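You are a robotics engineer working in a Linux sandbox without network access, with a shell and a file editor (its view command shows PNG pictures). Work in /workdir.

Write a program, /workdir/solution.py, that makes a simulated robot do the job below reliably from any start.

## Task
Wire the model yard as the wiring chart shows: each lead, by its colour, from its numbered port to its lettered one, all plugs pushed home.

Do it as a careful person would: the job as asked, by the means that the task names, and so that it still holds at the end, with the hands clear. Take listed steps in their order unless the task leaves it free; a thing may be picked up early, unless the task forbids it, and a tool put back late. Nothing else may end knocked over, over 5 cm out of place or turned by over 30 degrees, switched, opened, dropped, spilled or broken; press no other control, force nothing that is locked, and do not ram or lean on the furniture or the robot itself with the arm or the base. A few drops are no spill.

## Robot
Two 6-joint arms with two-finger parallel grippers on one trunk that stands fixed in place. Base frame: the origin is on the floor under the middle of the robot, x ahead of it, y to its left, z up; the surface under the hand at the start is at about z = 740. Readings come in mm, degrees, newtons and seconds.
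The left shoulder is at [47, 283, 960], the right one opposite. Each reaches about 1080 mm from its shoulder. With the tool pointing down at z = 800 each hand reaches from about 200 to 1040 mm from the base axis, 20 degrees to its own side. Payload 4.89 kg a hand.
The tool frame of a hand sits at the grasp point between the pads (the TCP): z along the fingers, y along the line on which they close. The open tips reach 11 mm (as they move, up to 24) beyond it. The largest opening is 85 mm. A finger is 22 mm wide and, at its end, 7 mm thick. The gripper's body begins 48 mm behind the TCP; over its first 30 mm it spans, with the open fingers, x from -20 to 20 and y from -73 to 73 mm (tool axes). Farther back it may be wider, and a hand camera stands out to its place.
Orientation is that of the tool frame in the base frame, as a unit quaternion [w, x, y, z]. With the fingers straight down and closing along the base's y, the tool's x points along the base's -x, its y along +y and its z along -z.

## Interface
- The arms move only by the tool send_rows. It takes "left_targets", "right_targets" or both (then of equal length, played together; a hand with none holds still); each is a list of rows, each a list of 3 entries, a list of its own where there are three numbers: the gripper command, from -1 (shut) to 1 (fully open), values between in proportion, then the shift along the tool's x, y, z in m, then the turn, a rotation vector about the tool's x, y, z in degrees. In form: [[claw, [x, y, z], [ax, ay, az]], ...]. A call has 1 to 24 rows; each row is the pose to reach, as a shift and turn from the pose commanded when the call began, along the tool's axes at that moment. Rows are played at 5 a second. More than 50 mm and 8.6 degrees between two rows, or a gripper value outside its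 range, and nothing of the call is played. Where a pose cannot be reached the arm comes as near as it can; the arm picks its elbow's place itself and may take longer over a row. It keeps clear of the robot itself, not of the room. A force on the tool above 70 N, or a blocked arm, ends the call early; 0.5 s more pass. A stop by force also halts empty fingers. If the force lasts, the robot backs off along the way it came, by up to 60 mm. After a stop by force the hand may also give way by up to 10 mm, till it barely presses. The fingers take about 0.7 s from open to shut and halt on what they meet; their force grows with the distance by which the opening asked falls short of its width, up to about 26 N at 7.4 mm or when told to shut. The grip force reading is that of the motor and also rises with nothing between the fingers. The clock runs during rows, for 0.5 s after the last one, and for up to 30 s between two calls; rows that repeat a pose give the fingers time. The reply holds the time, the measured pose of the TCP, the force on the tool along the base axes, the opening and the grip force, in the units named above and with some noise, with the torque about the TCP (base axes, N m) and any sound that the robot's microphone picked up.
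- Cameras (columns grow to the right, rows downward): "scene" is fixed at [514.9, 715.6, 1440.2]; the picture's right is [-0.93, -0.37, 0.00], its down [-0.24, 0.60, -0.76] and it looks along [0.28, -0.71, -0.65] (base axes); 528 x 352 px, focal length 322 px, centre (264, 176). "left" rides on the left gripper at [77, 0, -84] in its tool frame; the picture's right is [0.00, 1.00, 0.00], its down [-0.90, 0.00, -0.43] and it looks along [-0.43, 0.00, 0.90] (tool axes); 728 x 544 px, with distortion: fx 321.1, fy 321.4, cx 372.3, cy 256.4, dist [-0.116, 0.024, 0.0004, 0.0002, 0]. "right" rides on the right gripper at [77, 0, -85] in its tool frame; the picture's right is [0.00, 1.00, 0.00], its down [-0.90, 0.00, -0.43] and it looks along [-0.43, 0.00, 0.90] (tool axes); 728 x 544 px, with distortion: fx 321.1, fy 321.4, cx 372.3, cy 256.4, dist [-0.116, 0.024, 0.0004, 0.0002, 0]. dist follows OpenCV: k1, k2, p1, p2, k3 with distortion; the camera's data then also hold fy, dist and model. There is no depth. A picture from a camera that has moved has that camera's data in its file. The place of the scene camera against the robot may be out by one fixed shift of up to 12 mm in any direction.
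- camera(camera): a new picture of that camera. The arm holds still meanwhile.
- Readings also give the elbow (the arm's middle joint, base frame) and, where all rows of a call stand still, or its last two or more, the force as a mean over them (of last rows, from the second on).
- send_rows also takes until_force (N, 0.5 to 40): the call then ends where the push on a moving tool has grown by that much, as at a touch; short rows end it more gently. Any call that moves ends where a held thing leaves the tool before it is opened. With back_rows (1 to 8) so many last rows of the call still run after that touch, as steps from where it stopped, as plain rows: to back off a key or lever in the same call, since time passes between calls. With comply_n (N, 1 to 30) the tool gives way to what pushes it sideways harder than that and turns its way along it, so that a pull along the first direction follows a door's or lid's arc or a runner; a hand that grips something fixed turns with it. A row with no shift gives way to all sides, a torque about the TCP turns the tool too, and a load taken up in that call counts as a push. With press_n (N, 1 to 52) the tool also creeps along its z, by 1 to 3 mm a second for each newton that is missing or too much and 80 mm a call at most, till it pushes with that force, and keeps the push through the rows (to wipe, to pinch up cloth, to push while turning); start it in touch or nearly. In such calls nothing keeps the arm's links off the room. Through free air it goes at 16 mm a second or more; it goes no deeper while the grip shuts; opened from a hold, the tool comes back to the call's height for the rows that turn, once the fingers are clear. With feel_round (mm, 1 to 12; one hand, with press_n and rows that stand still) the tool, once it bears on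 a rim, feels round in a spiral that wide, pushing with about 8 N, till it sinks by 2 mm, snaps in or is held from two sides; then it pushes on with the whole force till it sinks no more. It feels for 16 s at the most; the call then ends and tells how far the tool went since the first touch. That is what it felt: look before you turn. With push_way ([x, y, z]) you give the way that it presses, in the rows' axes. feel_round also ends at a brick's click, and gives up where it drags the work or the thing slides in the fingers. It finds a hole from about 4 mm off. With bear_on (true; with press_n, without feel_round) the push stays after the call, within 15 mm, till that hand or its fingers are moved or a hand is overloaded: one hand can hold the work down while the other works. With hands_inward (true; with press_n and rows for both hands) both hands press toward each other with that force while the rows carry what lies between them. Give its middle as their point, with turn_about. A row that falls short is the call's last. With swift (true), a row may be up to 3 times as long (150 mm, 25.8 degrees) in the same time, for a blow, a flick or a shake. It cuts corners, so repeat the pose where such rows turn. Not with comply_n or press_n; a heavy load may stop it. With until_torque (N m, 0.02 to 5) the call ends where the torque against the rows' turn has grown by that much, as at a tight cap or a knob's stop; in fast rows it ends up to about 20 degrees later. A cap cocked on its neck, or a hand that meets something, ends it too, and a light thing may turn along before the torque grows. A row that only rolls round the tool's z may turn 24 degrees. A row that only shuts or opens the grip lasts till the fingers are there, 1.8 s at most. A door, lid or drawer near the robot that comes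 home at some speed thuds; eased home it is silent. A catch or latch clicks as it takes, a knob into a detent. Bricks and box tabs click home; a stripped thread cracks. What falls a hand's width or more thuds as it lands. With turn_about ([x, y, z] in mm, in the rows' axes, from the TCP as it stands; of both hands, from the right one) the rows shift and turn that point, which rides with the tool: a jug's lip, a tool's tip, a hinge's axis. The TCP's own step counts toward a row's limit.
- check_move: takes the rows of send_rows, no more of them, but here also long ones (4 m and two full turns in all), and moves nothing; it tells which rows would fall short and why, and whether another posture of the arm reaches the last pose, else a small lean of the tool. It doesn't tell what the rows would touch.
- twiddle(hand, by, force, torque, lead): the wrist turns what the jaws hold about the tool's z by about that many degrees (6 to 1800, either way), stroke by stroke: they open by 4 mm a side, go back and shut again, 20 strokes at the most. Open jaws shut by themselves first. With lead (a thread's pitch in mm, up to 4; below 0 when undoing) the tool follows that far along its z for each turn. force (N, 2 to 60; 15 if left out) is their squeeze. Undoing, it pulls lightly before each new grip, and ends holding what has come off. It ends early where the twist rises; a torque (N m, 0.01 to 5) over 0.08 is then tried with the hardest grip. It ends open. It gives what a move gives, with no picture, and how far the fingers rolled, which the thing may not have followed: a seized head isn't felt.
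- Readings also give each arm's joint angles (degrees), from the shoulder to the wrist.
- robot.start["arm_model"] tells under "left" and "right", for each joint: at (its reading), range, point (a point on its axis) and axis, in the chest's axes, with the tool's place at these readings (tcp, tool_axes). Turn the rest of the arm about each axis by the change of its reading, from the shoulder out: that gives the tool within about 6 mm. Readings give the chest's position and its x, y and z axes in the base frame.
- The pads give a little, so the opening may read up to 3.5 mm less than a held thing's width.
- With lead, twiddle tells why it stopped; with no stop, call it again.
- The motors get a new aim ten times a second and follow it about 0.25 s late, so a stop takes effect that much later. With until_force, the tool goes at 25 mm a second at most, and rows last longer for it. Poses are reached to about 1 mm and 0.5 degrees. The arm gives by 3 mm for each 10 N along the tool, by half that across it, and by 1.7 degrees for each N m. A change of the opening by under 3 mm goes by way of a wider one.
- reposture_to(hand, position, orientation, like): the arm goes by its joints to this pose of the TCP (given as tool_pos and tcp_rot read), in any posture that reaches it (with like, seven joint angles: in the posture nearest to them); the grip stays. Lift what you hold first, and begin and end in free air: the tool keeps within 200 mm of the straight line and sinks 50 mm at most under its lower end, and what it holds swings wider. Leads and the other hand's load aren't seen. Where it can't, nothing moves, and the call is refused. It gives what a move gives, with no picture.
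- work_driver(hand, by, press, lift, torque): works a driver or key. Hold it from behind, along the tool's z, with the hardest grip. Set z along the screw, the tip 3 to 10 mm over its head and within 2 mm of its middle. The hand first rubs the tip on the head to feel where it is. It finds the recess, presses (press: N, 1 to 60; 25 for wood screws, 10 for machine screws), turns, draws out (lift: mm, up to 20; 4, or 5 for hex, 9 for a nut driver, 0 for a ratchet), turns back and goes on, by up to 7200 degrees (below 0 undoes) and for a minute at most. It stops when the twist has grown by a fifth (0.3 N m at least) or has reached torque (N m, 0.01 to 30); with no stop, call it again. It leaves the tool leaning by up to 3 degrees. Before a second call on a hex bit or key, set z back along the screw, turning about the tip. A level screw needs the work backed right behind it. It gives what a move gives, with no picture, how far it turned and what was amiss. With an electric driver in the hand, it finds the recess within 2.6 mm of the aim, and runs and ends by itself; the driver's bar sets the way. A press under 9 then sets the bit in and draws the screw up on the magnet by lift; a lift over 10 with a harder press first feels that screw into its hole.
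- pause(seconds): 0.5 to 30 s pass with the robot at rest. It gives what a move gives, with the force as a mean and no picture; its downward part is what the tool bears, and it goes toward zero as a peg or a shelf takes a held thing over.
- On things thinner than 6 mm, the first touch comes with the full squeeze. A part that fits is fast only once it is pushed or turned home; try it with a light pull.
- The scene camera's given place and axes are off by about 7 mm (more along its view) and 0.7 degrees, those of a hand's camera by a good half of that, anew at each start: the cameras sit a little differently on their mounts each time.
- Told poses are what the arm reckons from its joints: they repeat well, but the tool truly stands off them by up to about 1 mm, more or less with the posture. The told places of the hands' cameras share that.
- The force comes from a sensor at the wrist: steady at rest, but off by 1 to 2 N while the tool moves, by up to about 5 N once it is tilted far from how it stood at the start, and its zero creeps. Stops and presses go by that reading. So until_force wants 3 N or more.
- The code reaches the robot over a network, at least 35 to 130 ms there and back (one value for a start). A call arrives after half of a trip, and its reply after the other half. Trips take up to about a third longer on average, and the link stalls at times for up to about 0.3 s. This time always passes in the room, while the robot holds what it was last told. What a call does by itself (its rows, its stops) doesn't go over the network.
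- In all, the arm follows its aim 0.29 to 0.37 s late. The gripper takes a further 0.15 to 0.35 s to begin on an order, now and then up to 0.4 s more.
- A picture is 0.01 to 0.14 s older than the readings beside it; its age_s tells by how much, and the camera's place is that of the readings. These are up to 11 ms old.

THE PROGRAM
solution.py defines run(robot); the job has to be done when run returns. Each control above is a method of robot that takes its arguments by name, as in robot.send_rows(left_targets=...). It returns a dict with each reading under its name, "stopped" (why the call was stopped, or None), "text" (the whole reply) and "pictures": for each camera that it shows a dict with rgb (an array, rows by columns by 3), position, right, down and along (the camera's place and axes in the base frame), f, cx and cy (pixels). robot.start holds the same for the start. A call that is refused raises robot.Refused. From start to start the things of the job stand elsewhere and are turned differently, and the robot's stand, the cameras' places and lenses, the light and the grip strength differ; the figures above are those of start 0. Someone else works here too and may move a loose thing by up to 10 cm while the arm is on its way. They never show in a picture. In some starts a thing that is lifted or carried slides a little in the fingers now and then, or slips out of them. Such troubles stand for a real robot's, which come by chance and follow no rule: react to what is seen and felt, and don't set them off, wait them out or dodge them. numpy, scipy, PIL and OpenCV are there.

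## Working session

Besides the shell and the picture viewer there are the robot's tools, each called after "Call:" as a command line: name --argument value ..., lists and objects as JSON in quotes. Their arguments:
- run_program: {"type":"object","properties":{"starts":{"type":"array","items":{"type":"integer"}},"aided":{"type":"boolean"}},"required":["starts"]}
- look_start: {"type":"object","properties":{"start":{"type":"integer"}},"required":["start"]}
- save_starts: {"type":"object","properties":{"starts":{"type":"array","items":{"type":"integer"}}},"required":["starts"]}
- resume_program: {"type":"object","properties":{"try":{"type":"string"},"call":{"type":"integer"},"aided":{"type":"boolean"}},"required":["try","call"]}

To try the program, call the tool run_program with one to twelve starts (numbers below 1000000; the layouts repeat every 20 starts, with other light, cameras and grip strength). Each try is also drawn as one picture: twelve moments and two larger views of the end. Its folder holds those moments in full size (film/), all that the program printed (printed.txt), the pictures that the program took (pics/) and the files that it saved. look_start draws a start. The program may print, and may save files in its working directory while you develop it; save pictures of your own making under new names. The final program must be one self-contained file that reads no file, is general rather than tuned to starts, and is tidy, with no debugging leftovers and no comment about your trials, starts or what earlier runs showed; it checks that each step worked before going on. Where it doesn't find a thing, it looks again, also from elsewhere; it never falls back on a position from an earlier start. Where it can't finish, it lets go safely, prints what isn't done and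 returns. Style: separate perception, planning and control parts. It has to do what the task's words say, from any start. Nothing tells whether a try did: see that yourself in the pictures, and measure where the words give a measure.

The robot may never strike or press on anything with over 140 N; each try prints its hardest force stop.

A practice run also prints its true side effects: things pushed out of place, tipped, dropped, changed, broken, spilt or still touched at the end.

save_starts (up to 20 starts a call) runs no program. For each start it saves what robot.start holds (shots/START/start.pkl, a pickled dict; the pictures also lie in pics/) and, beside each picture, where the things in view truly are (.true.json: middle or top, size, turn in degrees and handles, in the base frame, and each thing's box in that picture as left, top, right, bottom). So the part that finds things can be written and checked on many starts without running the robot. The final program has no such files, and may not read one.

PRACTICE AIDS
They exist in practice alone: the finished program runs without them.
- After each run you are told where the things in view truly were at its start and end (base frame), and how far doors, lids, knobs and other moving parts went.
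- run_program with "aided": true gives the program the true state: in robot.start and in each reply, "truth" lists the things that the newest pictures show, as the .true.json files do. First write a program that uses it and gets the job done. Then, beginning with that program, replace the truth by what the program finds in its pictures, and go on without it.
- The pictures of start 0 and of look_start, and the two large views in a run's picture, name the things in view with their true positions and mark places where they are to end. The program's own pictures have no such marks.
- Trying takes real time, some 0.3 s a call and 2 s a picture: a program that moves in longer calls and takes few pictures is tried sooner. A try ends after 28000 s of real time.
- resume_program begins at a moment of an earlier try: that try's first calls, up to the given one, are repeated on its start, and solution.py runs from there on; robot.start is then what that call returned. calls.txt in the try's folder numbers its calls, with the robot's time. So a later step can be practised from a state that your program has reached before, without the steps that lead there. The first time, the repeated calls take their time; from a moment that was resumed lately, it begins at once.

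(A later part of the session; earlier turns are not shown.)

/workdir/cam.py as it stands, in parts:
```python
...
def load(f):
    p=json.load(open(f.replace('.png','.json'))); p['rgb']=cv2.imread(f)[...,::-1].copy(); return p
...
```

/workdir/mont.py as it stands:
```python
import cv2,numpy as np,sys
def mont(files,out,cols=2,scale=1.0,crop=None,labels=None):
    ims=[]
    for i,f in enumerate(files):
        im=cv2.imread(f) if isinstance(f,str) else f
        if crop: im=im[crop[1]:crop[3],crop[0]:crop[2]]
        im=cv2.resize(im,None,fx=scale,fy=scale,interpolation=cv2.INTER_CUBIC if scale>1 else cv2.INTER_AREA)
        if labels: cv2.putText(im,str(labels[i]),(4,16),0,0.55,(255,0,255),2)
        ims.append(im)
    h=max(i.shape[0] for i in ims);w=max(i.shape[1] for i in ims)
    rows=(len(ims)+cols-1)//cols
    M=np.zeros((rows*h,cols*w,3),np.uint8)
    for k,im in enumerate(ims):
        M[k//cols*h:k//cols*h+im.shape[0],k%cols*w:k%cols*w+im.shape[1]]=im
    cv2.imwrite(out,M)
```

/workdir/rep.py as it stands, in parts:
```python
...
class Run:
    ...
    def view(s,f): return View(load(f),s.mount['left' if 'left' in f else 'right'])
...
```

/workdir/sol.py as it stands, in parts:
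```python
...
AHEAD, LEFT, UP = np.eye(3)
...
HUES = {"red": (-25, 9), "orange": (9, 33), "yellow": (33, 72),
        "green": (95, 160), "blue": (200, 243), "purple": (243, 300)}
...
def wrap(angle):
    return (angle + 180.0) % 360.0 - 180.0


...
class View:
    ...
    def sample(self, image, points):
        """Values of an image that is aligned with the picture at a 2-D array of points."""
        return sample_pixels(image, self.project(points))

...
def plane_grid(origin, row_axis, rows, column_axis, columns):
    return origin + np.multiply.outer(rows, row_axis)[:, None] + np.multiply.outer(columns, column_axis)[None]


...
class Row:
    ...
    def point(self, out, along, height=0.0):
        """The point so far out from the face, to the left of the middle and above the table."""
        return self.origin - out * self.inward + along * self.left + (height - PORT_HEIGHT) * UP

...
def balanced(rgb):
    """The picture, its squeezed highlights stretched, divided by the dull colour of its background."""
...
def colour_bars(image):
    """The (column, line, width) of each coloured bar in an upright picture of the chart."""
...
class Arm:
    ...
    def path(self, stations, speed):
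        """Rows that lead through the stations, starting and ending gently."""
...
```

```bash
cd /workdir && cat src/h_plan.py
```

```text
# ======================================================================================
# Planning
# ======================================================================================

FINGER_REACH = 23.7    # how far the nearly shut fingertips reach beyond the tool's centre point
FINGER_THICKNESS = 7.0
PLUG_OPENING, CORD_OPENING = 26.0, 18.0
PLUG_LEAN = 10.0
STANDOFF = 31.0        # how far from its seat a plug is well clear of the boxes
CARRY_HEIGHT = 100.0   # of a hand that carries a plug over the table and the wired leads
HANG = 470.0           # the height of a hand at which the lead that it holds by a plug just touches the table
HEADROOM = 45.0        # how much higher a hanging lead is carried
LEAD_LENGTH = 470.0    # from the middle of one plug to that of the other
LANE_LENGTH = 430.0    # the same for a lead that is laid out nearly straight
LOOP_REACH = 215.0     # how far from the boxes a wired lead lies


class Workspace:
    """What an arm can reach."""
    STRETCH, SIDE_OFFSET, WRIST_OFFSET, HAND_LENGTH = 817.0, 127.0, 100.0, 242.0
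    WRIST_RANGE, SHOULDER_ROOM = 166.0, 288.0

    def __init__(self, start, side):
        self.sign = 1 if side == "left" else -1
        self.shoulders = {name: np.add(start["chest position"], start["arm_model"][name]["point"][0])
                          for name in ("left", "right")}
        self.shoulder = self.shoulders[side]

    def wrist(self, pose):
        return pose.position - self.HAND_LENGTH * pose.rotation[:, 2]

    def slack(self, pose):
        """How much of the arm's length is left over."""
        arm = self.wrist(pose) - self.shoulder
        ahead = np.sqrt(max(arm[0] ** 2 + arm[1] ** 2 - self.SIDE_OFFSET ** 2, 0))
        return self.STRETCH - np.hypot(ahead - self.WRIST_OFFSET, arm[2])

    def middle_yaw(self, pose):
        """The yaw that the hand has in this place with the wrist in the middle of its range."""
        arm = self.wrist(pose) - self.shoulder
        return bearing(arm) + self.sign * np.degrees(np.arcsin(min(self.SIDE_OFFSET / np.hypot(*arm[:2]), 1)))

    def reaches(self, *poses):
        return all(self.slack(pose) > 22 and abs(pose.yaw - self.middle_yaw(pose)) < self.WRIST_RANGE + 5
                   and all(distance(self.wrist(pose), s) > self.SHOULDER_ROOM for s in self.shoulders.values())
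                   for pose in poses)

    def eased(self, pose):
        """The pose with its yaw cut to the range of the wrist."""
        middle = self.middle_yaw(pose)
        return replace(pose, yaw=np.clip(pose.yaw, middle - self.WRIST_RANGE, middle + self.WRIST_RANGE))

    def unwound(self, pose):
        """The same pose, or nearly, with its yaw counted within the range of the wrist."""
        middle = self.middle_yaw(pose)
        return self.eased(replace(pose, yaw=middle + wrap(pose.yaw - middle)))

    def nearest(self, pose):
        """The pose, drawn in as far as is needed to reach it."""
        handy = replace(pose, position=np.r_[self.shoulder[:2] + (420, -120 * self.sign), pose.position[2]])
        return next((p for p in (self.eased(pose.towards(handy, share)) for share in np.linspace(0, 1, 21))
                     if self.reaches(p)), handy)


def plug_grip(centre, yaw):
    """The hand that holds a plug by its body, the fingertips a little short of the plug's underside."""
    return Pose(centre - 5.8 * heading(yaw) + 20.5 * UP, yaw, PLUG_LEAN)


def seat_grip(row, port):
    """The hand that holds a plug which is home in a port; a held plug hangs a little low."""
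    return plug_grip(row.port(port) - PLUG_LENGTH / 2 * row.inward + 1.7 * UP, row.yaw)


def port_approach(row, port):
    return seat_grip(row, port).shifted(-STANDOFF * row.inward).at_height(row.table + CARRY_HEIGHT)


def cord_grip(point, yaw):
    """The hand whose fingertips stand on the table on both sides of a cord."""
    return Pose(point + FINGER_REACH * UP, yaw)


def close_look(grip):
    """The hand whose camera looks nearly straight down on what is to be gripped."""
    return Pose(grip.position + 33 * heading(grip.yaw) + 102 * UP, grip.yaw)


def laying(touchdown, end):
    """Stations that lower a hanging lead and lay it out, nearly taut all the while, behind the hand."""
    drop, run = (touchdown.position - end.position) * UP, (end.position - touchdown.position) * (1, 1, 0)
    return [replace(touchdown.towards(end, 1 - np.cos(a)),
                    position=touchdown.position + np.sin(a) * run + (np.cos(a) - 1) * drop)
            for a in np.radians(np.arange(0, 91, 15))]


def shaking_off(top, back):
    """Points that bob a hanging lead while it is drawn back and then up, so that a lead hooked on it slides off."""
    way = [*np.linspace(top, top + back, 12, endpoint=False), *np.linspace(top + back, top + back + 100 * UP, 11)]
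    return [point - k % 2 * 56 * UP for k, point in enumerate(way)]


def covered(table, layer, centre, yaw, ahead, aside):
    return table.patch(layer, centre, yaw, np.arange(*ahead), np.arange(*aside)).sum()


def plug_is_clear(table, plug):
    """Whether the fingers would take hold of this plug alone."""
    place = plug.centre, plug.yaw
    own = table.evidence[plug.colour]
    return (covered(table, table.scenery, *place, (-22, 18), (-55, 56)) < 20
            and covered(table, table.clutter(plug.colour), *place, (-18, 15), (-20, 21)) < 25
            and covered(table, own, *place, (-14, 10), (15, 22)) < 25
            and covered(table, own, *place, (-14, 10), (-21, -14)) < 25)


def straddling(table, own, point, yaw):
    """The place on or just beside a strand where the fingers come down clear of the rest of its lead, or None."""
    aside = np.arange(-26, 27)
    profile = table.patch(own, point, yaw, np.arange(-12, 13), aside).sum(0)

    def in_the_way(shift, margin):
        beyond_pads = np.abs(aside - shift) - CORD_OPENING / 2
        spared = (beyond_pads <= -margin) & (np.abs(aside) <= 7)
        return profile[(beyond_pads < FINGER_THICKNESS + margin) & ~spared].sum()

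    shift = min(range(-7, 8), key=lambda s: in_the_way(s, 2.5) + abs(s))
    return (point + shift * heading(yaw + 90), yaw) if in_the_way(shift, 0) < 12 else None


def clear_cord(table, colour):
    """The places, with their headings, where the fingers would take hold of one strand of this cord alone."""
    clutter, own = table.clutter(colour), table.evidence[colour]
    scenery, places = table.scenery.astype(np.float32), table.cord(colour)
    thicknesses = [covered(table, own, *place, (-20, 21), (-10, 11)) for place in places]
    grips = [straddling(table, own, *place) for place, thickness in zip(places, thicknesses)
             if thickness < 1.25 * np.median(thicknesses)]
    return [grip for grip in filter(None, grips)
            if covered(table, scenery, *grip, (-16, 17), (-30, 31)) < 20
            and covered(table, clutter, *grip, (-14, 15), (-15, 16)) < 8]


@dataclass
class Step:
    """Take a lead by a plug or by its cord, lift it, and bring it to a port or lay it down elsewhere.

    source is the port that the plug has to be drawn out of first, if any.
    """
    side: str
    colour: str
    plug: Plug | None
    grip: Pose
    lift: list[Pose]
    arrival: Pose
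    lay: list[Pose]
    port: str | None
    cost: float
    source: str | None = None

    @property
    def stations(self):
        return [*self.lift, self.arrival, *self.lay]

    def way_out(self, position):
        """The way from a place on this step to where the lead can be put down: back, unless it is laid out already."""
        k = np.argmin([np.linalg.norm(station.position - position) for station in self.stations])
        here = self.stations[k]
        if self.lay[1:] and here is self.lay[-1]:
            return [here, here.shifted(-35 * heading(here.yaw))]
        return self.stations[k::-1]


class Memory:
    """What has been done and tried so far."""

    def __init__(self):
        self.filled = {}
        self.moves = Counter()
        self.landings = {colour: [] for colour in COLOURS}
        self.failures = []

    def failed_at(self, colour, point):
        return sum(c == colour and distance(p, point) < 14 for c, p in self.failures)


class Planner:
    """Chooses the next step from a map of the table.

    Leads that slide over each other get tangled, so each is lifted clear by one plug, the uppermost first,
    and leads that are woven into each other are parted before all else. A wired lead loops over the table
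    in front of its ports; the loose leads that lie there are first parked in lanes at the back.
    Costs count roughly in extra steps.
    """
    STARTED_COST, WOVEN_COST, BURYING_COST, BURIED_COST = -20.0, -10.0, 5.0, 10.0

    def __init__(self, table, wiring, workspaces, memory):
        self.table, self.row, self.wiring = table, table.row, wiring
        self.workspaces, self.memory = workspaces, memory
        self.open_ports = {colour: sorted(set(ports) - set(memory.filled), key=PORTS.get)
                           for colour, ports in wiring.items() if set(ports) - set(memory.filled)}
        self.loose = [colour for colour, ports in self.open_ports.items() if len(ports) == 2]
        self.plugs = {colour: table.plugs(colour)[:len(ports)] for colour, ports in self.open_ports.items()}
        self.free_plugs = {colour: [plug for plug in plugs if plug_is_clear(table, plug)
                                    and memory.failed_at(colour, plug.centre) < 2]
                           for colour, plugs in self.plugs.items()}
        self.points = {colour: table.points(colour) for colour in self.open_ports}
        self.rooms = {colour: table.room(table.fixtures | (pieces > 0)) for colour, pieces in table.pieces.items()}
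        self.parkings = {}

    def next_step(self):
        plans = [plan for plan in map(self.plan, self.open_ports) if plan]
        return min(plans, key=lambda plan: plan[0])[1] if plans else None

    def plan(self, colour):
        """The cost of getting a lead wired, and the first step to that end; None if there is no way."""
        moves = self.memory.moves[colour]
        if colour not in self.loose:
            pinned = self.table.covering[colour] and not moves
            step = (self.last_plug(colour) or (moves < 2 and self.passing_on(colour))
                    or (pinned and self.freeing(colour)) or self.unplugging(colour))
            return step and (step.cost + self.STARTED_COST, step)
        on_top = self.uppermost(colour) == colour
        if on_top and moves < 3 and all(plug.burial for plug in self.free_plugs[colour]) and self.parking(colour):
            return self.parking(colour).cost + self.WOVEN_COST, self.parking(colour)
        plan = self.first_plug(colour)
        if plan:
            return plan
        step = self.parking(colour) or self.freeing(colour)
        return step and (step.cost + (1.5 if on_top else self.BURIED_COST), step)

    def uppermost(self, colour):
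        """The loose lead that has to be lifted first on the way to this one."""
        def depth(lead):
            burial = min((plug.burial for plug in self.free_plugs[lead]), default=2.0)
            return burial and burial + 0.1 * self.memory.moves[lead]

        top = min([colour, *(other for other in self.table.covering[colour] if other in self.loose)], key=depth)
        return colour if top == colour else self.uppermost(top)

    def sockets(self, colour):
        return [port for port in self.wiring[colour] if port in self.memory.filled]

    def on_table(self, out, along):
        """The middle of a plug that lies there."""
        return self.row.point(out, along, PLUG_WIDTH / 2)

    def room_for(self, colour):
        return self.table.room(self.table.clutter(colour) > 0.5)

    # -- making steps

    def with_arm(self, colour, plug, grip, peel, lay, port, cost):
        """The step with the arm that reaches all of it best, if any does."""
        steps = []
        for side, workspace in self.workspaces.items():
            start = workspace.unwound(grip)
            poses = [start, start.shifted(45 * UP), *lay] + ([seat_grip(self.row, port)] if port else [])
            if workspace.reaches(*poses):
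                lift = [poses[1], *(workspace.nearest(replace(start, position=point)) for point in peel)]
                arrival = workspace.nearest(lay[0].at_height(min(peel[-1][2], self.row.table + HANG + HEADROOM)))
                step = Step(side, colour, plug, start, lift, arrival, lay, port, cost)
                steps.append((min(map(workspace.slack, poses)), step))
        return max(steps, key=lambda choice: choice[0])[1] if steps else None

    def hop(self, plug, end, port, cost):
        """The step that carries a plug low over the table, while its lead stays down."""
        peel = [np.r_[plug.centre[:2], self.row.table + CARRY_HEIGHT]]
        return self.with_arm(plug.colour, plug, plug_grip(plug.centre, plug.yaw), peel, [end], port, cost)

    def flight(self, plug, landing, end, port, cost):
        """The step that peels a lead off the table by a plug and sets its other plug down on the landing."""
        points = self.points[plug.colour]
        middle = points.mean(0) if len(points) else plug.centre
        tail = next((other.centre for other in self.plugs[plug.colour] if other is not plug), middle)
        peel = [np.r_[point[:2], self.row.table + height]
                for point, height in ((middle, HANG / 2), (tail, HANG - 20), (tail, HANG + HEADROOM))]
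        if plug.burial:
            peel += shaking_off(peel[-1], (middle - tail) * (0.5, 0.5, 0))
        touchdown = Pose(np.r_[landing[:2], self.row.table + HANG], bearing(end.position - landing), PLUG_LEAN)
        grip = plug_grip(plug.centre, plug.yaw)
        return self.with_arm(plug.colour, plug, grip, peel, laying(touchdown, end), port, cost)

    def wrong_way(self, plug, to_left):
        """The cost of making this plug a lead's left or right end, against the bend that its cord has kept."""
        others = [other for other in self.plugs[plug.colour] if other is not plug]
        if not others or not len(self.points[plug.colour]):
            return 0.5
        bulge = np.cross(others[0].centre - plug.centre, self.points[plug.colour].mean(0) - plug.centre)[2]
        return 0.0 if (bulge < 0) == to_left else 2.0

    def within_reach(self, centre, yaw, port):
        """Whether one arm could take a plug that lay like this and bring it to the port."""
        grip, seat = plug_grip(centre, yaw), seat_grip(self.row, port)
        return any(workspace.reaches(grip, seat) for workspace in self.workspaces.values())

    # -- wiring

    def landings(self, colour):
        """The ways to start on a lead: the cost, the first port, where the other plug lands, the leads in the way."""
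        for (port, other_port), reach, angle in product(permutations(self.open_ports[colour]),
                                                        (340, 375, 410), range(15, 56, 5)):
            way = np.sign(PORTS[other_port] - PORTS[port])
            landing = self.on_table(0, PORTS[port]) + reach * heading(self.row.yaw + way * (180 - angle))
            blockers = self.in_the_way(colour, port, landing)
            staying = set(COLOURS) - {colour, *blockers}
            gap = min((self.rooms[other]([landing])[0] for other in staying), default=0)
            cost = (abs(angle - 40) / 100 + (410 - reach) / 400 + np.interp(gap, (30, 80), (3, 0))
                    + 2 * sum(distance(landing, tried) < 60 for tried in self.memory.landings[colour])
                    + (not self.within_reach(landing, self.row.yaw + way * (172 - angle), other_port)))
            yield cost, port, landing, blockers

    def in_the_way(self, colour, port, landing):
        """The other loose leads that this one would come to lie on, and those that lie on them."""
        corners = [self.row.port(name) for name in self.wiring[colour]]
        corners += [self.row.point(LOOP_REACH, PORTS[port]), *(landing + 30 * heading(a) for a in range(0, 360, 45))]
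        outline = cv2.convexHull(np.array(corners, np.float32)[:, :2].copy())
        leads = {other for other in self.loose if other != colour and 1 < sum(
            cv2.pointPolygonTest(outline, point, True) > -20 for point in self.points[other][::3, :2].tolist())}
        return sorted(leads | set(map(self.uppermost, leads)))

    def first_plug(self, colour):
        """The cheapest way to start on a lead: its cost, and the step itself or one that clears the way."""
        options = []
        for (cost, port, landing, blockers), plug in product(self.landings(colour), self.free_plugs[colour]):
            clearing = [step for step in map(self.parking, blockers) if step and step.cost < self.BURYING_COST]
            cost += (self.wrong_way(plug, port == self.open_ports[colour][1])
                     + (plug.burial and self.BURIED_COST + 5 * plug.burial)
                     + sum(step.cost for step in clearing) + self.BURYING_COST * (len(blockers) - len(clearing)))
            options.append((cost, plug, landing, port, clearing))
        for cost, plug, landing, port, clearing in sorted(options, key=lambda option: option[0]):
            step = self.flight(plug, landing, port_approach(self.row, port), port, cost)
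            if step:
                ready = [other for other in clearing if self.uppermost(other.colour) == other.colour]
                return cost, min(ready, key=lambda other: other.cost, default=step)
        return None

    def last_plug(self, colour):
        port, = self.open_ports[colour]
        return first(self.hop(plug, port_approach(self.row, port), port, 0.0) for plug in self.free_plugs[colour])

    def passing_on(self, colour):
        """The step that lays a half-wired lead's loose plug down so that the arm which reaches its port can take it."""
        port, = self.open_ports[colour]
        socket, = map(self.row.port, self.sockets(colour))
        way, room = np.sign(PORTS[port] - self.row.along(socket)), self.room_for(colour)
        spots = [(self.on_table(0, self.row.along(socket)) + reach * heading(self.row.yaw + way * (180 - angle)),
                  self.row.yaw + way * (150 - angle)) for angle, reach in product(range(45, 14, -10), (370, 330))]
        return first(self.hop(plug, plug_grip(spot + 20 * UP, yaw), None, 1.0)
                     for plug, (spot, yaw) in product(self.free_plugs[colour], spots)
                     if room([spot])[0] > 35 and self.within_reach(spot, yaw, port))

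    # -- making room

    def parking(self, colour):
        if colour not in self.parkings:
            self.parkings[colour] = self.into_lane(colour, self.free_plugs[colour])
        return self.parkings[colour]

    def unplugging(self, colour):
        """The step that starts afresh on a half-wired lead whose other plug can't be taken."""
        port, = self.sockets(colour)
        drawn = Plug(colour, self.row.port(port) - (STANDOFF + PLUG_LENGTH / 2) * self.row.inward, self.row.yaw)
        step = self.into_lane(colour, [drawn])
        return step and replace(step, source=port)

    def into_lane(self, colour, plugs):
        """The step that lays a lead out in a lane at the back of the table, by one of these plugs."""
        room, options = self.room_for(colour), []
        sag = np.outer(np.interp(np.abs(np.linspace(-1, 1, 21)), (0, 0.4, 1), (90, 30, 0)), -self.row.inward)
        for plug, way in product(plugs, (1, -1)):
            plug_cost = (1 + 1.5 * self.memory.moves[colour] + self.wrong_way(plug, way > 0) / 2
                         + 10 * (plug.burial - min(other.burial for other in plugs)))
            for out, along in product(range(440, 270, -15), range(-240, 241, 30)):
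                landing, head = (self.on_table(out, along + end * way * LANE_LENGTH / 2) for end in (-1, 1))
                gaps = room(np.linspace(landing, head, len(sag)) + sag)
                cost = (plug_cost + np.interp(gaps[[0, -1]], (25, 60), (1.5, 0)).sum() + 3 * np.mean(gaps < 22)
                        + (440 - out) / 150 + abs(along) / 600)
                options.append((cost, plug, landing, plug_grip(head + 20 * UP, self.row.yaw + 90 * way)))
        return first(self.flight(plug, landing, end, None, cost)
                     for cost, plug, landing, end in sorted(options, key=lambda option: option[0])
                     if self.can_start_from(colour, landing, end.position))

    def can_start_from(self, colour, *ends):
        """Whether the arm on the side of a lead's ports reaches that end of a lane."""
        workspace = self.workspaces["left" if sum(PORTS[port] for port in self.wiring[colour]) > 0 else "right"]
        end = max(ends, key=lambda point: workspace.sign * self.row.along(point))
        return workspace.reaches(plug_grip(end, self.row.yaw + 90 * workspace.sign))

    def cord_holds(self, colour):
        """Ways to take a lead by its cord: the cost, the grip, the end that will dangle, what holds the other end."""
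        if not len(self.points[colour]):
            return
        sockets, middle = [self.row.port(port) for port in self.sockets(colour)], self.points[colour].mean(0)
        twins = self.table.twin_plugs(colour)
        if twins:
            # Only the close look can tell the two strands behind them apart.
            point = twins.centre - 45 * heading(twins.yaw)
            if self.memory.failed_at(colour, point) < 2:
                yield 1.0, point, twins.yaw, twins.centre, [*sockets, middle][0]
        places = [place for place in clear_cord(self.table, colour) if not self.memory.failed_at(colour, place[0])]
        if not places:
            return
        for plug in self.plugs[colour]:
            behind = [(point, yaw) for point, yaw in places if 45 < distance(point, plug.centre) < 170
                      and abs(wrap(bearing(plug.centre - point) - plug.yaw)) < 50]
            if behind:
                point, yaw = min(behind, key=lambda place: abs(distance(place[0], plug.centre) - 65))
                others = [other.centre for other in self.plugs[colour] if other is not plug]
                yield 2.0, point, yaw, plug.centre, [*sockets, *others, middle][0]
        anchor = [*sockets, self.on_table(0, self.row.along(middle))][0]
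        point, yaw = max(places, key=lambda place: distance(place[0], anchor))
        yield 4.0, point, yaw, point + 150 * unit((point - anchor) * (1, 1, 0)), anchor

    def freeing(self, colour):
        """The step that takes a lead by its cord and lays a plug down where the fingers can get at it."""
        room, options = self.room_for(colour), []
        for (cost, point, yaw, tip, anchor), out, along in product(self.cord_holds(colour),
                                                                   range(250, 441, 25), range(-350, 351, 25)):
            landing, length = self.on_table(out, along), distance(point, tip)
            span = distance(landing, anchor)
            strained = self.sockets(colour) and np.hypot(span, length + 60) > LEAD_LENGTH - 30 - length
            if length + 130 < span < 390 and not strained:
                yaw += 180 * (heading(yaw) @ (tip - point) > 0)
                inward = bearing(anchor - landing)
                head = landing + (length + 10) * heading(inward)
                cost += (1.5 * self.memory.moves[colour] + np.interp(room([landing, head]), (25, 70), (2, 0)).sum()
                         + abs(wrap(inward - yaw)) / 200 + distance(point, head) / 500 + length / 200)
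                options.append((cost, point, yaw, landing, head, inward, length))
        for option, flip in product(sorted(options, key=lambda option: option[0]), (0, 180)):
            cost, point, yaw, landing, head, inward, length = option
            height = self.row.table + FINGER_REACH + length + PLUG_LENGTH / 2
            lay = laying(Pose(np.r_[landing[:2], height], wrap(inward + flip)),
                         cord_grip(np.r_[head[:2], self.row.table + 12], wrap(inward + flip)))
            peel = [np.r_[point[:2], height + HEADROOM]]
            step = self.with_arm(colour, None, cord_grip(point, yaw + flip), peel, lay, None, cost)
            if step and abs(step.grip.yaw - step.arrival.yaw) <= 180:
                return step
        return None
```

```bash
cd /workdir && cat src/m_control.py src/n_skills.py; cat dev.py; cat tcl.py tc.py margins.py
```

```text
# ======================================================================================
# Control
# ======================================================================================

class Setback(Exception):
    """A step didn't go as planned."""


class Arm:
    """One arm with its gripper and camera."""
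    ROWS_PER_CALL, ROWS_PER_SECOND, TURN_PER_ROW = 24, 5, 8.0
    FULL_OPENING = 85.0

    def __init__(self, robot, side):
        self.robot, self.side = robot, side
        self.sign = 1 if side == "left" else -1
        self.workspace = Workspace(robot.start, side)
        self.reply = robot.start
        self.opening = self.FULL_OPENING
        self.mount = np.zeros(6)
        self.row = None
        self.sounds = []
        self.aim = Pose(self.position)
        self.aim = self.measured()

    def reading(self, name):
        return np.asarray(self.reply[f"{self.side}_{name}"], float)

    @property
    def position(self):
        return self.reading("tool_pos")

    @property
    def width(self):
        return float(self.reading("width"))

    def measured(self):
        rotation = Rotation.from_quat(np.roll(self.reading("tcp_rot"), -1)).as_matrix() @ np.diag([-1.0, 1.0, -1.0])
        yaw, roll, tilt = Rotation.from_matrix(rotation).as_euler("ZXY", degrees=True)
        return Pose(self.position, self.aim.yaw + wrap(yaw - self.aim.yaw), -tilt, roll)

    def mirrored(self, step):
        """A step of the left arm as this arm takes it."""
        return step * (1, self.sign, 1)

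    def look(self):
        return View(self.robot.camera(camera=self.side)["pictures"][self.side], self.mount)

    def take(self, reply):
        self.reply = reply
        for line in reply["text"].splitlines():
            if line.startswith("heard:"):
                self.sounds += line.replace(",", " ").split()[1:]

    def play(self, poses, **options):
        """Plays poses as rows. Returns why they were stopped, or None."""
        claw = float(np.clip(2 * self.opening / self.FULL_OPENING - 1, -1, 1))
        for k in range(0, len(poses), self.ROWS_PER_CALL):
            chunk, start = poses[k:k + self.ROWS_PER_CALL], self.aim
            axes = start.rotation.T
            rows = [[claw, (axes @ (pose.position - start.position) / 1000).tolist(),
                     Rotation.from_matrix(axes @ pose.rotation).as_rotvec(degrees=True).tolist()] for pose in chunk]
            try:
                self.take(self.robot.send_rows(**{f"{self.side}_targets": rows}, **options))
            except self.robot.Refused as refusal:
                raise Setback(f"a move of the {self.side} arm was refused: {refusal}") from refusal
            self.aim = chunk[-1]
            stop = self.reply["stopped"]
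            if stop:
                passed = [a.towards(b, s) for a, b in zip([start] + chunk, chunk) for s in np.linspace(0, 1, 21)]
                on_line = min(passed, key=lambda pose: np.linalg.norm(pose.position - self.position))
                self.aim = on_line if "on the row's line" in stop else self.measured()
                return stop
        return None

    def path(self, stations, speed):
        """Rows that lead through the stations, starting and ending gently."""
        stations = [self.aim, *stations]
        ends = np.cumsum([0] + [max(np.linalg.norm(b.position - a.position) * self.ROWS_PER_SECOND / speed,
                                    np.abs(b.angles - a.angles).sum() / self.TURN_PER_ROW, 1e-3)
                                for a, b in zip(stations, stations[1:])])
        steps = np.ones(int(ends[-1]) + (2 if ends[-1] > 1 else 1))
        steps[[0, -1]] = 0.5
        poses = []
        for place in np.interp(np.cumsum(steps) / steps.sum() * ends[-1], ends, np.arange(len(stations))):
            k = min(int(place), len(stations) - 2)
            poses.append(stations[k].towards(stations[k + 1], place - k))
        return poses

    def move(self, *stations, speed=230.0, rest=0):
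        """Goes through the stations; rest adds so many rows at a standstill."""
        stop = self.play(self.path(stations, speed) + [stations[-1]] * rest)
        if stop or np.linalg.norm(self.position - self.aim.position) > 12:
            self.settle()
            raise Setback(f"the {self.side} arm didn't get through: {stop or 'it fell short'}")

    def settle(self):
        """Lets the arm come to rest in free air and reckons from where it stands."""
        self.take(self.robot.pause(seconds=0.5))
        self.aim = self.measured()

    def place(self, *stations, speed=230.0):
        """Like move, but ends right on the last station, which must be in free air."""
        self.move(*stations, speed=speed, rest=2)
        goal, reached = stations[-1], self.measured()
        if np.linalg.norm(reached.position - goal.position) > 0.7 or np.abs(reached.angles - goal.angles).max() > 0.6:
            self.settle()
            self.move(goal, speed=60, rest=1)

    def feel(self, *stations, force, speed=25.0):
        """Goes through the stations until the push has grown by the force. Returns whether it did."""
        return self.play(self.path(stations, speed), until_force=force) is not None

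    def grip(self, opening):
        self.opening = opening
        self.play([self.aim] * 3)


class Hand(Arm):
    """What an arm does with plugs and cords."""
    droop = 0.0    # how much lower than planned the held plug sits in the fingers

    def over(self, pose, height):
        return pose.at_height(self.row.table + height)

    def holds_something(self):
        return self.opening == 0 and self.width > 0.7

    def holds_plug(self):
        """Whether the fingers are as far apart as a plug's faces or edges, so that nothing else is caught."""
        return abs(self.width - PLUG_WIDTH) < 1.5 or abs(self.width - np.sqrt(2) * PLUG_WIDTH) < 0.8

    def go_home(self, along=270.0, sidestep=np.zeros(3)):
        """Rises, opens and goes to where the camera overlooks this side of the table."""
        if self.aim.position[2] < self.row.table + 120:
            self.move(self.over(self.aim, 130))
        home = Pose(self.row.point(280, self.sign * along, 460) + self.mirrored(sidestep), self.row.yaw)
        if self.opening < self.FULL_OPENING or np.linalg.norm(home.position - self.aim.position) > 5:
            self.opening = self.FULL_OPENING
            self.move(home, rest=1)

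    def look_at_ports(self, sidestep):
        self.move(Pose(self.row.point(10, self.sign * 150, 200) + self.mirrored(sidestep), self.row.yaw), rest=2)
        return TableMap([self.look()], self.row, outs=(0, 150), alongs=(-340, 340), height=PORT_HEIGHT + 3)

    def look_closely(self, grip, filled):
        self.move(self.workspace.nearest(close_look(grip)), rest=2)
        return TableMap.round_point(self.look(), self.row, filled, grip.position)

    def pick_plug(self, expected, planned, filled):
        self.opening = PLUG_OPENING
        table = self.look_closely(planned, filled)
        plug = min(table.plugs(expected.colour), key=lambda p: distance(p.centre, expected.centre), default=None)
        if plug is None or distance(plug.centre, expected.centre) > 20 or abs(wrap(plug.yaw - expected.yaw)) > 25:
            raise Setback(f"the {expected.colour} plug is not where it was")
        if not plug_is_clear(table, plug):
            raise Setback(f"the {plug.colour} plug is hemmed in")
        grip = self.workspace.eased(plug_grip(plug.centre, planned.yaw + wrap(plug.yaw - planned.yaw)))
        self.place(grip.shifted(50 * UP), grip.shifted(16 * UP))
        if self.feel(grip.shifted(5.5 * UP), force=8):
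            raise Setback(f"the fingers met something beside the {plug.colour} plug")
        # A twisted cord can tip its plug up: slipping lightly down its sides lays it flat.
        self.grip(PLUG_WIDTH - 1.5)
        self.feel(grip.shifted(-UP), force=15, speed=10)
        self.grip(0)
        self.droop = self.position[2] - grip.position[2]
        if not self.holds_plug():
            raise Setback(f"the fingers closed to {self.width} mm on the {plug.colour} plug")

    def pick_cord(self, colour, planned, filled):
        self.opening = CORD_OPENING
        table = self.look_closely(planned, filled)
        place = min(clear_cord(table, colour), key=lambda p: distance(p[0], planned.position), default=None)
        if place is None or distance(place[0], planned.position) > 40:
            raise Setback(f"the {colour} cord can't be taken where it was")
        grip = self.workspace.eased(cord_grip(place[0], planned.yaw + wrap(2 * (place[1] - planned.yaw)) / 2))
        self.place(grip.shifted(40 * UP), grip.shifted(8 * UP))
        self.feel(grip.shifted(-4 * UP), force=4, speed=10)
        if self.position[2] > grip.position[2] + 2:
            # A finger stands on a neighbouring strand: closing a little takes it off.
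            self.grip(CORD_OPENING - 8)
            self.feel(grip.shifted(-4 * UP), force=4, speed=10)
        self.move(self.aim.at_height(self.position[2] + 0.7))
        self.grip(0)
        if not self.holds_something() or self.width > 5.5:
            raise Setback(f"the fingers closed to {self.width} mm on the {colour} cord")

    def carry(self, step):
        """Lifts what is held and brings it over to where it is to be laid, lets it swing out and lays it."""
        self.move(*step.lift, speed=140)
        if not self.holds_something():
            raise Setback(f"the {step.colour} lead hasn't come along")
        self.move(step.arrival, speed=150, rest=6 if step.lay[1:] else 0)
        self.move(*step.lay, speed=140)

    def push_home(self, port):
        """Brings the held plug down to a port and pushes it in until it snaps."""
        inward = self.row.inward
        seat = seat_grip(self.row, port).shifted(self.droop * UP)
        ready = seat.shifted(-16 * inward)
        self.place(port_approach(self.row, port), ready.shifted(15 * UP), ready, speed=120)
        for rise in (0, 3, -3, 6, -6, 9):
            if rise:
                self.place(ready.at_height(self.aim.position[2]), ready.shifted(rise * UP), speed=40)
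            if not self.holds_plug():
                raise Setback(f"the plug for port {port} has slipped")
            snaps = self.sounds.count("snap")
            for depth in (6, 12):
                blocked = self.feel(seat.shifted(depth * inward + rise * UP), force=20, speed=15)
                if self.sounds.count("snap") > snaps:
                    return
                if blocked:
                    break
        self.move(self.aim.shifted(-25 * inward), speed=40)
        raise Setback(f"the plug doesn't go into port {port}")

    def take_seated(self, port):
        """Takes hold of the plug in a port."""
        seat = seat_grip(self.row, port)
        self.opening = PLUG_OPENING - 2
        self.place(self.over(seat, CARRY_HEIGHT + 10), seat.shifted(18 * UP))
        if self.feel(seat, force=8):
            raise Setback(f"the fingers met something beside port {port}")
        self.grip(0)

    def press_again(self, port):
        """Makes sure that the plug in a port is right home. Returns whether there is one."""
        self.take_seated(port)
        found = self.width > PLUG_WIDTH - 2
        if found:
            self.feel(self.aim.shifted(12 * self.row.inward), force=14, speed=15)
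        self.let_go()
        return found

    def unplug(self, port):
        self.take_seated(port)
        if self.width > PLUG_WIDTH and not self.holds_plug():
            self.let_go()
            raise Setback(f"the fingers caught more than the plug in port {port}")
        self.move(self.aim.shifted(-STANDOFF * self.row.inward), speed=40)

    def set_down(self):
        """Lowers what is held until it, or the fingertips, meet the table."""
        self.feel(self.over(self.aim, FINGER_REACH + 4), force=5)

    def let_go(self):
        self.grip(min(self.width + 12, PLUG_OPENING - 2))
        self.move(self.aim.shifted(60 * UP - 10 * heading(self.aim.yaw)), speed=120)

    def back_out(self, step):
        """After a setback: puts down what is still held, and lets go."""
        try:
            if self.holds_something() and self.position[2] > self.row.table + 40:
                self.move(*step.way_out(self.position), speed=140)
                self.set_down()
        finally:
            self.grip(PLUG_OPENING)




# ---- development hooks ----
import pickle as _pickle
_LOG=open('log.txt','w')
def log(*a): print(*a,file=_LOG,flush=True)
_N=[0]
_BGR={'red':(0,0,255),'orange':(0,130,255),'yellow':(0,230,230),'green':(0,200,0),'blue':(255,80,0),'purple':(220,0,160),'white':(255,255,255)}
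def _draw(m,plugs=(),marks=()):
    a=np.clip(m.image*140,0,255).astype('u1')[...,::-1].copy()
    for p in plugs:
        h,l=heading(p.yaw),heading(p.yaw+90)
        q=m.cell(np.array([p.centre+h*u+l*v for u,v in[(-16,-9),(14,-9),(26,0),(14,9),(-16,9)]]))
        cv2.polylines(a,[np.round(q*16).astype('i4')],True,(255,255,0) if plug_is_clear(m,p) else (0,0,0),1,cv2.LINE_AA,4)
    for pt,yaw in marks:
        q=m.cell(np.array([pt+heading(yaw+90)*15,pt-heading(yaw+90)*15]))
        cv2.polylines(a,[np.round(q*16).astype('i4')],False,(255,0,255),3,cv2.LINE_AA,4)
    return a[:,::-1].copy()
_ns=Planner.next_step
def _next(self):
    s=_ns(self);_N[0]+=1;r=self.row
    def oa(p): return f'({r.out(p):.0f},{r.along(p):.0f})'
    if s is None: d='None';marks=[]
    else:
        d=f'{s.side[0].upper()} {s.colour} {"plug" if s.plug else "CORD"} {oa(s.grip.position)} y{s.grip.yaw:.0f} c{s.cost:.1f} -> '+(f'{oa(s.lay[0].position)} ' if s.lay[1:] else '')+(s.port or oa(s.lay[-1].position))+(f' from {s.source}' if s.source else '')+(f' b{s.plug.burial:.2f}' if s.plug and s.plug.burial else '')
        marks=[(p.position,p.yaw) for p in (s.grip,s.lay[0],s.lay[-1])]
    log('STEP',_N[0],d)
    im=_draw(self.table,[p for v in self.plugs.values() for p in v],marks)
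    cv2.putText(im,f'{_N[0]} {d}',(10,595),0,1.0,(255,255,255),2);cv2.imwrite(f'map{_N[0]:02d}.jpg',im)
    return s
Planner.next_step=_next
_take=Arm.take
def _t(self,reply):
    _take(self,reply);h=self.side;self.robot_calls=getattr(self,'robot_calls',0)
    _C[0]+=1
    heard=[l for l in reply['text'].splitlines() if l.startswith('heard')]
    if reply['stopped'] or heard or self.opening==0: log('  ',_C[0],h,reply['t'],reply[h+'_tool_pos'],'F',reply[h+'_ft_force'],'w',reply[h+'_width'],'TOUCH' if 'as was asked' in (reply['stopped'] or '') else reply['stopped'],heard)
Arm.take=_t
_C=[0]
_look=Arm.look
def _l(self):
    _C[0]+=1;return _look(self)
Arm.look=_l
_sv=Job.survey
def _s(self,*a):
    _sv(self,*a)
    _pickle.dump({s:(h.mount,h.row.origin,h.row.yaw) for s,h in self.hands.items()},open('cal.pkl','wb'))
    log(self.wiring,[(h.mount.round(1),h.row.origin.round(1),round(h.row.yaw,2)) for h in self.hands.values()])
Job.survey=_s
_cal=calibrate
def calibrate(*a):
    r=_cal(*a);log('misfit',round(r[2],2));return r
_si=Setback.__init__
def _i(self,*a): _si(self,*a);log('SETBACK',*a)
Setback.__init__=_i
_run=run
def run(robot):
    import traceback
    try: _run(robot)
    except Exception: log(traceback.format_exc());print(traceback.format_exc()[-600:])
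from rep import *
from mont import mont
import re,sys
ims=[]
B={'red':(0,0,255),'orange':(0,130,255),'yellow':(0,230,230),'green':(0,200,0),'blue':(255,80,0),'purple':(220,0,160),'white':(255,255,255)}
for arg in sys.argv[1:]:
    n,k=arg.split(':'); k=int(k)
    R=Run(n); h=open(R.d+'/log.txt').read().split('STEP ')[k].splitlines()[0]
    o,al=map(float,re.search(r'\((-?\d+),(-?\d+)\)',h).groups()); col=h.split()[2]
    f=R.files[R.files.index(R.overviews()[k-1][1])+1]; v=R.view(f); s='left' if 'left' in f else 'right'
    m=TableMap.round_point(v,R.rows[s],(),R.row.point(o,al))
    print(h,f,[(round(p.likeness,2),round(R.row.out(p.centre)),round(R.row.along(p.centre)),p.yaw,plug_is_clear(m,p)) for p in m.plugs(col)])
    a=sum(m.evidence[c][...,None]*np.array(B[c]) for c in B).clip(0,255).astype('u1'); a[m.scenery]=90
    ims+=[cv2.resize(v.rgb[...,::-1],(535,400)),cv2.resize(np.clip(m.image*140,0,255).astype('u1')[...,::-1],(400,400)),cv2.resize(a,(400,400))]
mont(ims,'v/a.png',3,1.0)
from rep import *
from mont import mont
row=Row(np.array([840.,0,773]),0)
ims=[]
for f in ('040','123'):
    v=View(load(f'runs/025_start197/pics/{f}_right.png'))
    wall = plane_grid(row.point(-200, 0), UP, np.arange(520, 0, -0.6), row.left, np.arange(360, -360, -0.6))
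    image=v.sample(balanced(v.rgb),wall)
    print(colour_bars(image))
    ims.append(v.rgb[...,::-1].copy())
    ev=hue_evidence(image); B={'red':(0,0,255),'orange':(0,130,255),'yellow':(0,230,230),'green':(0,200,0),'blue':(255,80,0),'purple':(220,0,160)}
    a=sum(ev[c][...,None]*np.array(B[c]) for c in ev).astype('u1')
    ims.append(cv2.resize(a,(753,544)))
mont(ims,'v/a.png',2,1.0)
from rep import *
import sol,sys,json
wiring={'red': ('1', 'B'), 'orange': ('7', 'G'), 'yellow': ('3', 'D'), 'green': ('4', 'C'), 'blue': ('2', 'A'), 'purple': ('6', 'E'), 'white': ('5', 'F')}
col={p:c for c,v in wiring.items() for p in v}
src=open('sol.py').read()
ns={}; exec(src.replace("    return wiring\n","    return wiring,best_likeness\n").replace("return best if best_score > 8.5 else None","return best_score").replace("return body.mean() > 0.4","return body.mean()"),sol.__dict__)
for d in sorted(glob.glob('runs/0*_start*')):
    if int(d[5:8])<8 or d[5:8]=='012': continue
    r=Run(d[5:]); F=[f for f in r.files if not f.split('/')[-1].startswith('000')]
    score=sol.find_row([sol.View(load(f)) for f in F[:2]])
    labels={}
    for s,f in(('left',F[7]),('right',F[13])):
        sg=1 if s=='left' else -1
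        labels.update({n:sol.port_label(r.view(f),r.rows[s],n) for n,a in PORTS.items() if sg*a>=0})
    w,l=sol.read_chart(r.view(F[14]),r.rows['right'],labels)
    ins=[f for f,h in zip(r.files,r.h) if 278<h<292 and f in F[20:]][-2:]
    vals={}
    for f in ins:
        s='left' if 'left' in f else 'right'; sg=1 if s=='left' else -1
        m=sol.TableMap([r.view(f)],r.rows[s],outs=(0,150),alongs=(-340,340),height=36)
        vals.update({p:float(m.holds(p,col[p])) for p in PORTS if sg*(PORTS[p]+1)>0})
    mis=[float(x.split()[1]) for x in open(d+'/log.txt') if x.startswith('misfit')]
    print(d[5:],'row %.1f'%score,'mis',mis,'chart',w==wiring,'%.2f'%l,'holds',sorted((round(v,2),p) for p,v in vals.items())[:2],flush=True)
```

```bash
cd /workdir && cat rep.py | head -60; python tc.py; ls runs | wc -l; ls shots | wc -l; nproc
```

```text
import pickle,glob,numpy as np
from sol import *
from cam import load
class Run:
    def __init__(s,name):
        s.d='runs/'+name; c=pickle.load(open(s.d+'/cal.pkl','rb'))
        s.mount={k:v[0] for k,v in c.items()}; s.rows={k:Row(v[1],v[2]) for k,v in c.items()}
        s.row=Row(np.mean([r.origin for r in s.rows.values()],0),np.mean([r.yaw for r in s.rows.values()]))
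        s.files=sorted(glob.glob(s.d+'/pics/*_left.png')+glob.glob(s.d+'/pics/*_right.png'),key=lambda f:int(f.split('/')[-1].split('_')[0]))
        import json
        s.h=[json.load(open(f[:-3]+'json'))['position'][2]-740 for f in s.files]
    def view(s,f): return View(load(f),s.mount['left' if 'left' in f else 'right'])
    def overviews(s):
        o=[f for f,h in zip(s.files,s.h) if h>480][0:]
        return [(a,b) for a,b in zip(o,o[1:]) if 'left' in a and 'right' in b and not a.split('/')[-1].startswith('000')]
    def closeups(s): return [f for f,h in zip(s.files,s.h) if 205<h<220]
{'red': (np.float64(541.0), np.float64(239.0), np.int32(288)), 'orange': (np.float64(569.5), np.float64(580.5), np.int32(341)), 'yellow': (np.float64(541.0), np.float64(349.5), np.int32(288)), 'green': (np.float64(542.0), np.float64(406.0), np.int32(292)), 'blue': (np.float64(541.0), np.float64(295.0), np.int32(288)), 'purple': (np.float64(540.0), np.float64(516.0), np.int32(288))}
{'red': (np.float64(543.5), np.float64(239.5), np.int32(289)), 'orange': (np.float64(543.5), np.float64(570.0), np.int32(285)), 'yellow': (np.float64(542.5), np.float64(350.0), np.int32(285)), 'green': (np.float64(542.5), np.float64(405.5), np.int32(289)), 'blue': (np.float64(364.0), np.float64(34.0), np.int32(86)), 'purple': (np.float64(542.5), np.float64(516.0), np.int32(289))}
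84
20
2
```

View /workdir/v/a.png

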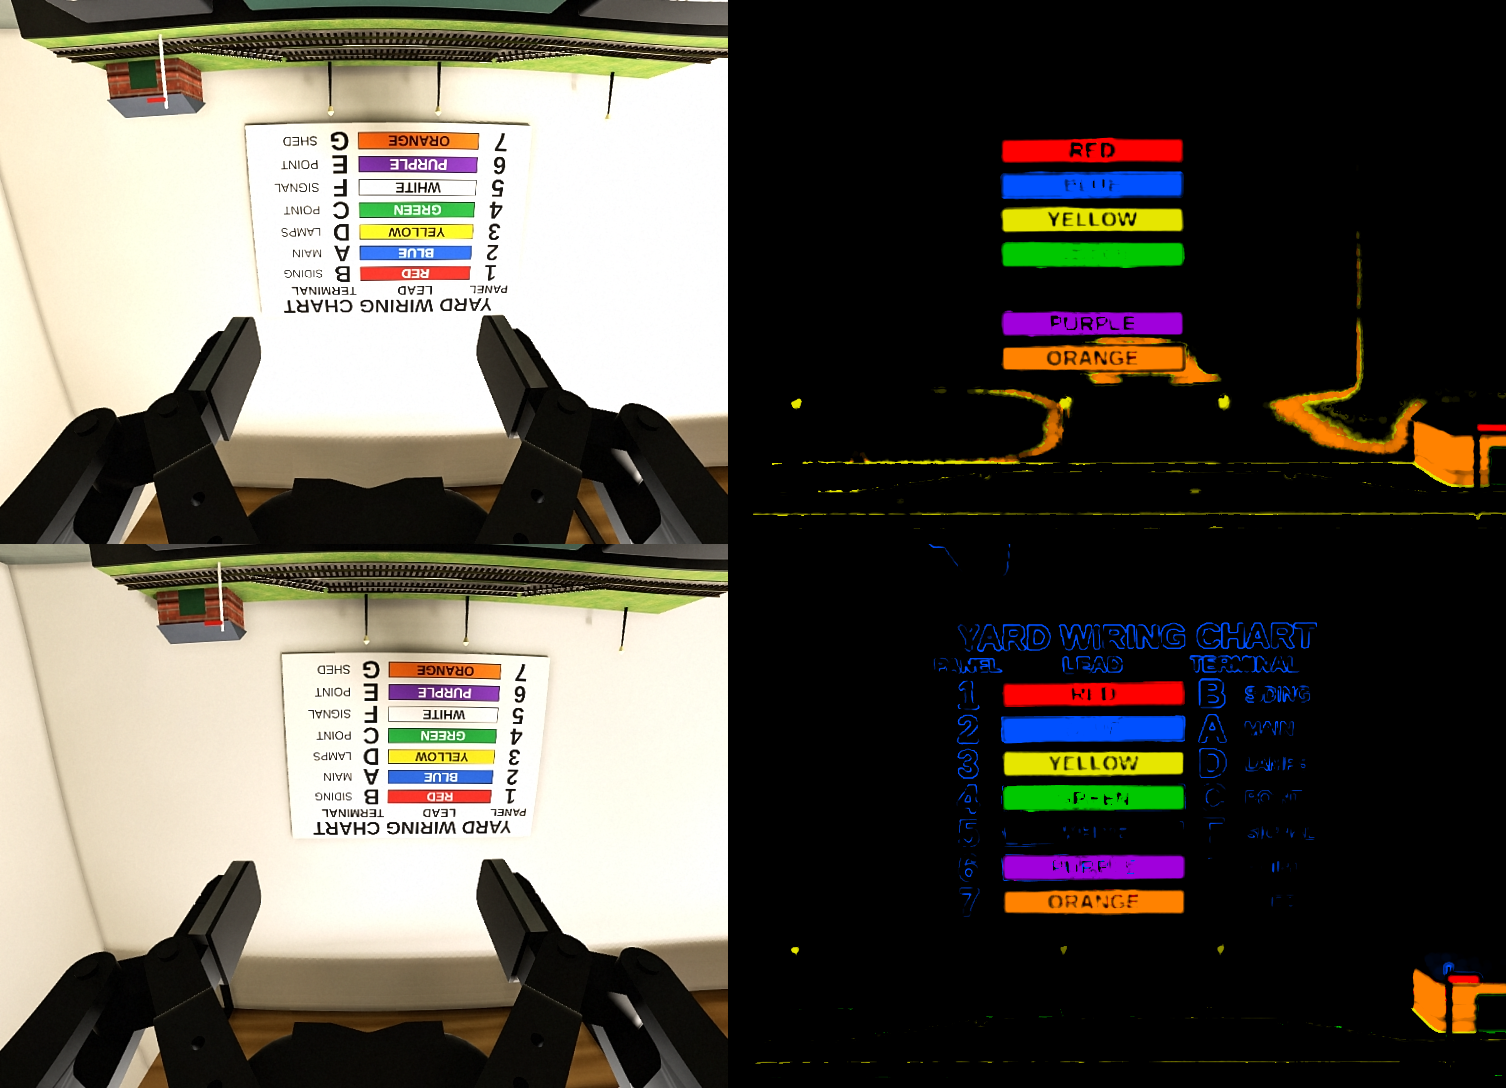

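```bash
cd /workdir && cat > cs.py <<'E'
from rep import *
import os,json
out={c:[] for c in HUES}
n=0
for d in sorted(glob.glob('runs/0*_start*')):
    if not os.path.exists(d+'/cal.pkl'): continue
    try: r=Run(d[5:])
    except Exception as e: continue
    F=[f for f in r.files if 'right' in f and json.load(open(f[:-3]+'json'))['along'][0]>0.85 and json.load(open(f[:-3]+'json'))['position'][2]>880]
    if not F: continue
    f=F[0]; v=r.view(f); row=r.rows['right']
    wall = plane_grid(row.point(-200, 0), UP, np.arange(520, 0, -0.6), row.left, np.arange(360, -360, -0.6))
    image=v.sample(balanced(v.rgb),wall)
    b=colour_bars(image)
    hsv=cv2.cvtColor(image,cv2.COLOR_RGB2HSV)
    s=''
    for c,(x,y,w) in b.items():
        p=hsv[int(y)-4:int(y)+5,int(x-0.45*w):int(x-0.38*w)].reshape(-1,3)
        m=np.median(p,0); m[0]=wrap(m[0]-(HUES[c][0]+HUES[c][1])/2)+(HUES[c][0]+HUES[c][1])/2
        out[c].append(m)
    n+=1
print(n)
for c,v in out.items():
    v=np.array(v); print(c,len(v),HUES[c],'hue',v[:,0].min().round(),v[:,0].max().round(),'sat',v[:,1].min().round(2),v[:,1].max().round(2),'val',v[:,2].min().round(2),v[:,2].max().round(2))
E
python cs.py
```

```text
59
red 16 (-25, 9) hue -8.0 17.0 sat 0.51 0.94 val 0.6 1.47
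orange 59 (9, 33) hue 18.0 26.0 sat 0.88 0.96 val 1.36 2.4
yellow 16 (33, 72) hue 26.0 126.0 sat 0.29 0.93 val 0.15 1.52
green 24 (95, 160) hue 131.0 134.0 sat 0.73 0.8 val 0.78 1.48
blue 2 (200, 243) hue 228.0 230.0 sat 0.21 0.25 val 0.73 0.86
purple 59 (243, 300) hue 269.0 273.0 sat 0.66 0.78 val 0.36 1.72
```

```bash
cd /workdir && python - <<'E'
import json,glob
for f in sorted(glob.glob('runs/025_start198/pics/*.json'))[:22]:
    j=json.load(open(f)); print(f.split('/')[-1],[round(x) for x in j['position']],[round(x,2) for x in j['along']])
E
```

```text
000_left.json [454, 184, 1180] [0.43, -0.0, -0.9]
000_right.json [475, -260, 1158] [0.43, -0.0, -0.9]
000_scene.json [249, 1129, 2067] [0.27, -0.64, -0.72]
003_left.json [405, 240, 1060] [0.65, -0.0, -0.76]
004_right.json [404, -240, 1061] [0.65, 0.0, -0.76]
008_left.json [614, 175, 1014] [0.65, 0.0, -0.76]
011_left.json [643, 295, 934] [0.62, -0.51, -0.59]
013_left.json [611, 153, 907] [0.82, 0.2, -0.53]
016_left.json [636, 88, 936] [0.65, 0.47, -0.6]
018_left.json [610, 194, 907] [0.83, -0.18, -0.53]
021_left.json [566, 103, 885] [0.92, 0.01, -0.38]
025_right.json [615, -86, 1014] [0.65, 0.01, -0.76]
028_right.json [648, -206, 936] [0.61, 0.52, -0.6]
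030_right.json [612, -65, 907] [0.83, -0.18, -0.53]
033_right.json [635, 2, 936] [0.66, -0.45, -0.6]
035_right.json [612, -106, 908] [0.82, 0.2, -0.53]
038_right.json [567, -16, 886] [0.92, 0.01, -0.38]
040_right.json [564, 21, 958] [0.96, -0.01, 0.27]
044_left.json [436, 321, 1283] [0.43, -0.0, -0.9]
045_right.json [433, -218, 1284] [0.43, -0.0, -0.9]
049_right.json [685, 38, 953] [0.41, 0.12, -0.9]
079_left.json [435, 321, 1283] [0.43, -0.0, -0.9]
```

```bash
cd /workdir && sed -i "s/json.load(open(f\[:-3\]+'json'))\['along'\]\[0\]>0.85 and json.load(open(f\[:-3\]+'json'))\['position'\]\[2\]>880/json.load(open(f[:-3]+'json'))['along'][2]>0.1/" cs.py && python cs.py
```

```text
59
red 59 (-25, 9) hue 1.0 3.0 sat 0.81 0.91 val 0.98 1.28
orange 59 (9, 33) hue 20.0 26.0 sat 0.88 0.96 val 1.02 1.41
yellow 59 (33, 72) hue 44.0 52.0 sat 0.87 0.95 val 1.14 1.62
green 59 (95, 160) hue 129.0 135.0 sat 0.74 0.84 val 0.6 0.81
blue 59 (200, 243) hue 223.0 225.0 sat 0.82 0.9 val 1.01 1.32
purple 59 (243, 300) hue 267.0 273.0 sat 0.71 0.79 val 0.69 0.96
```

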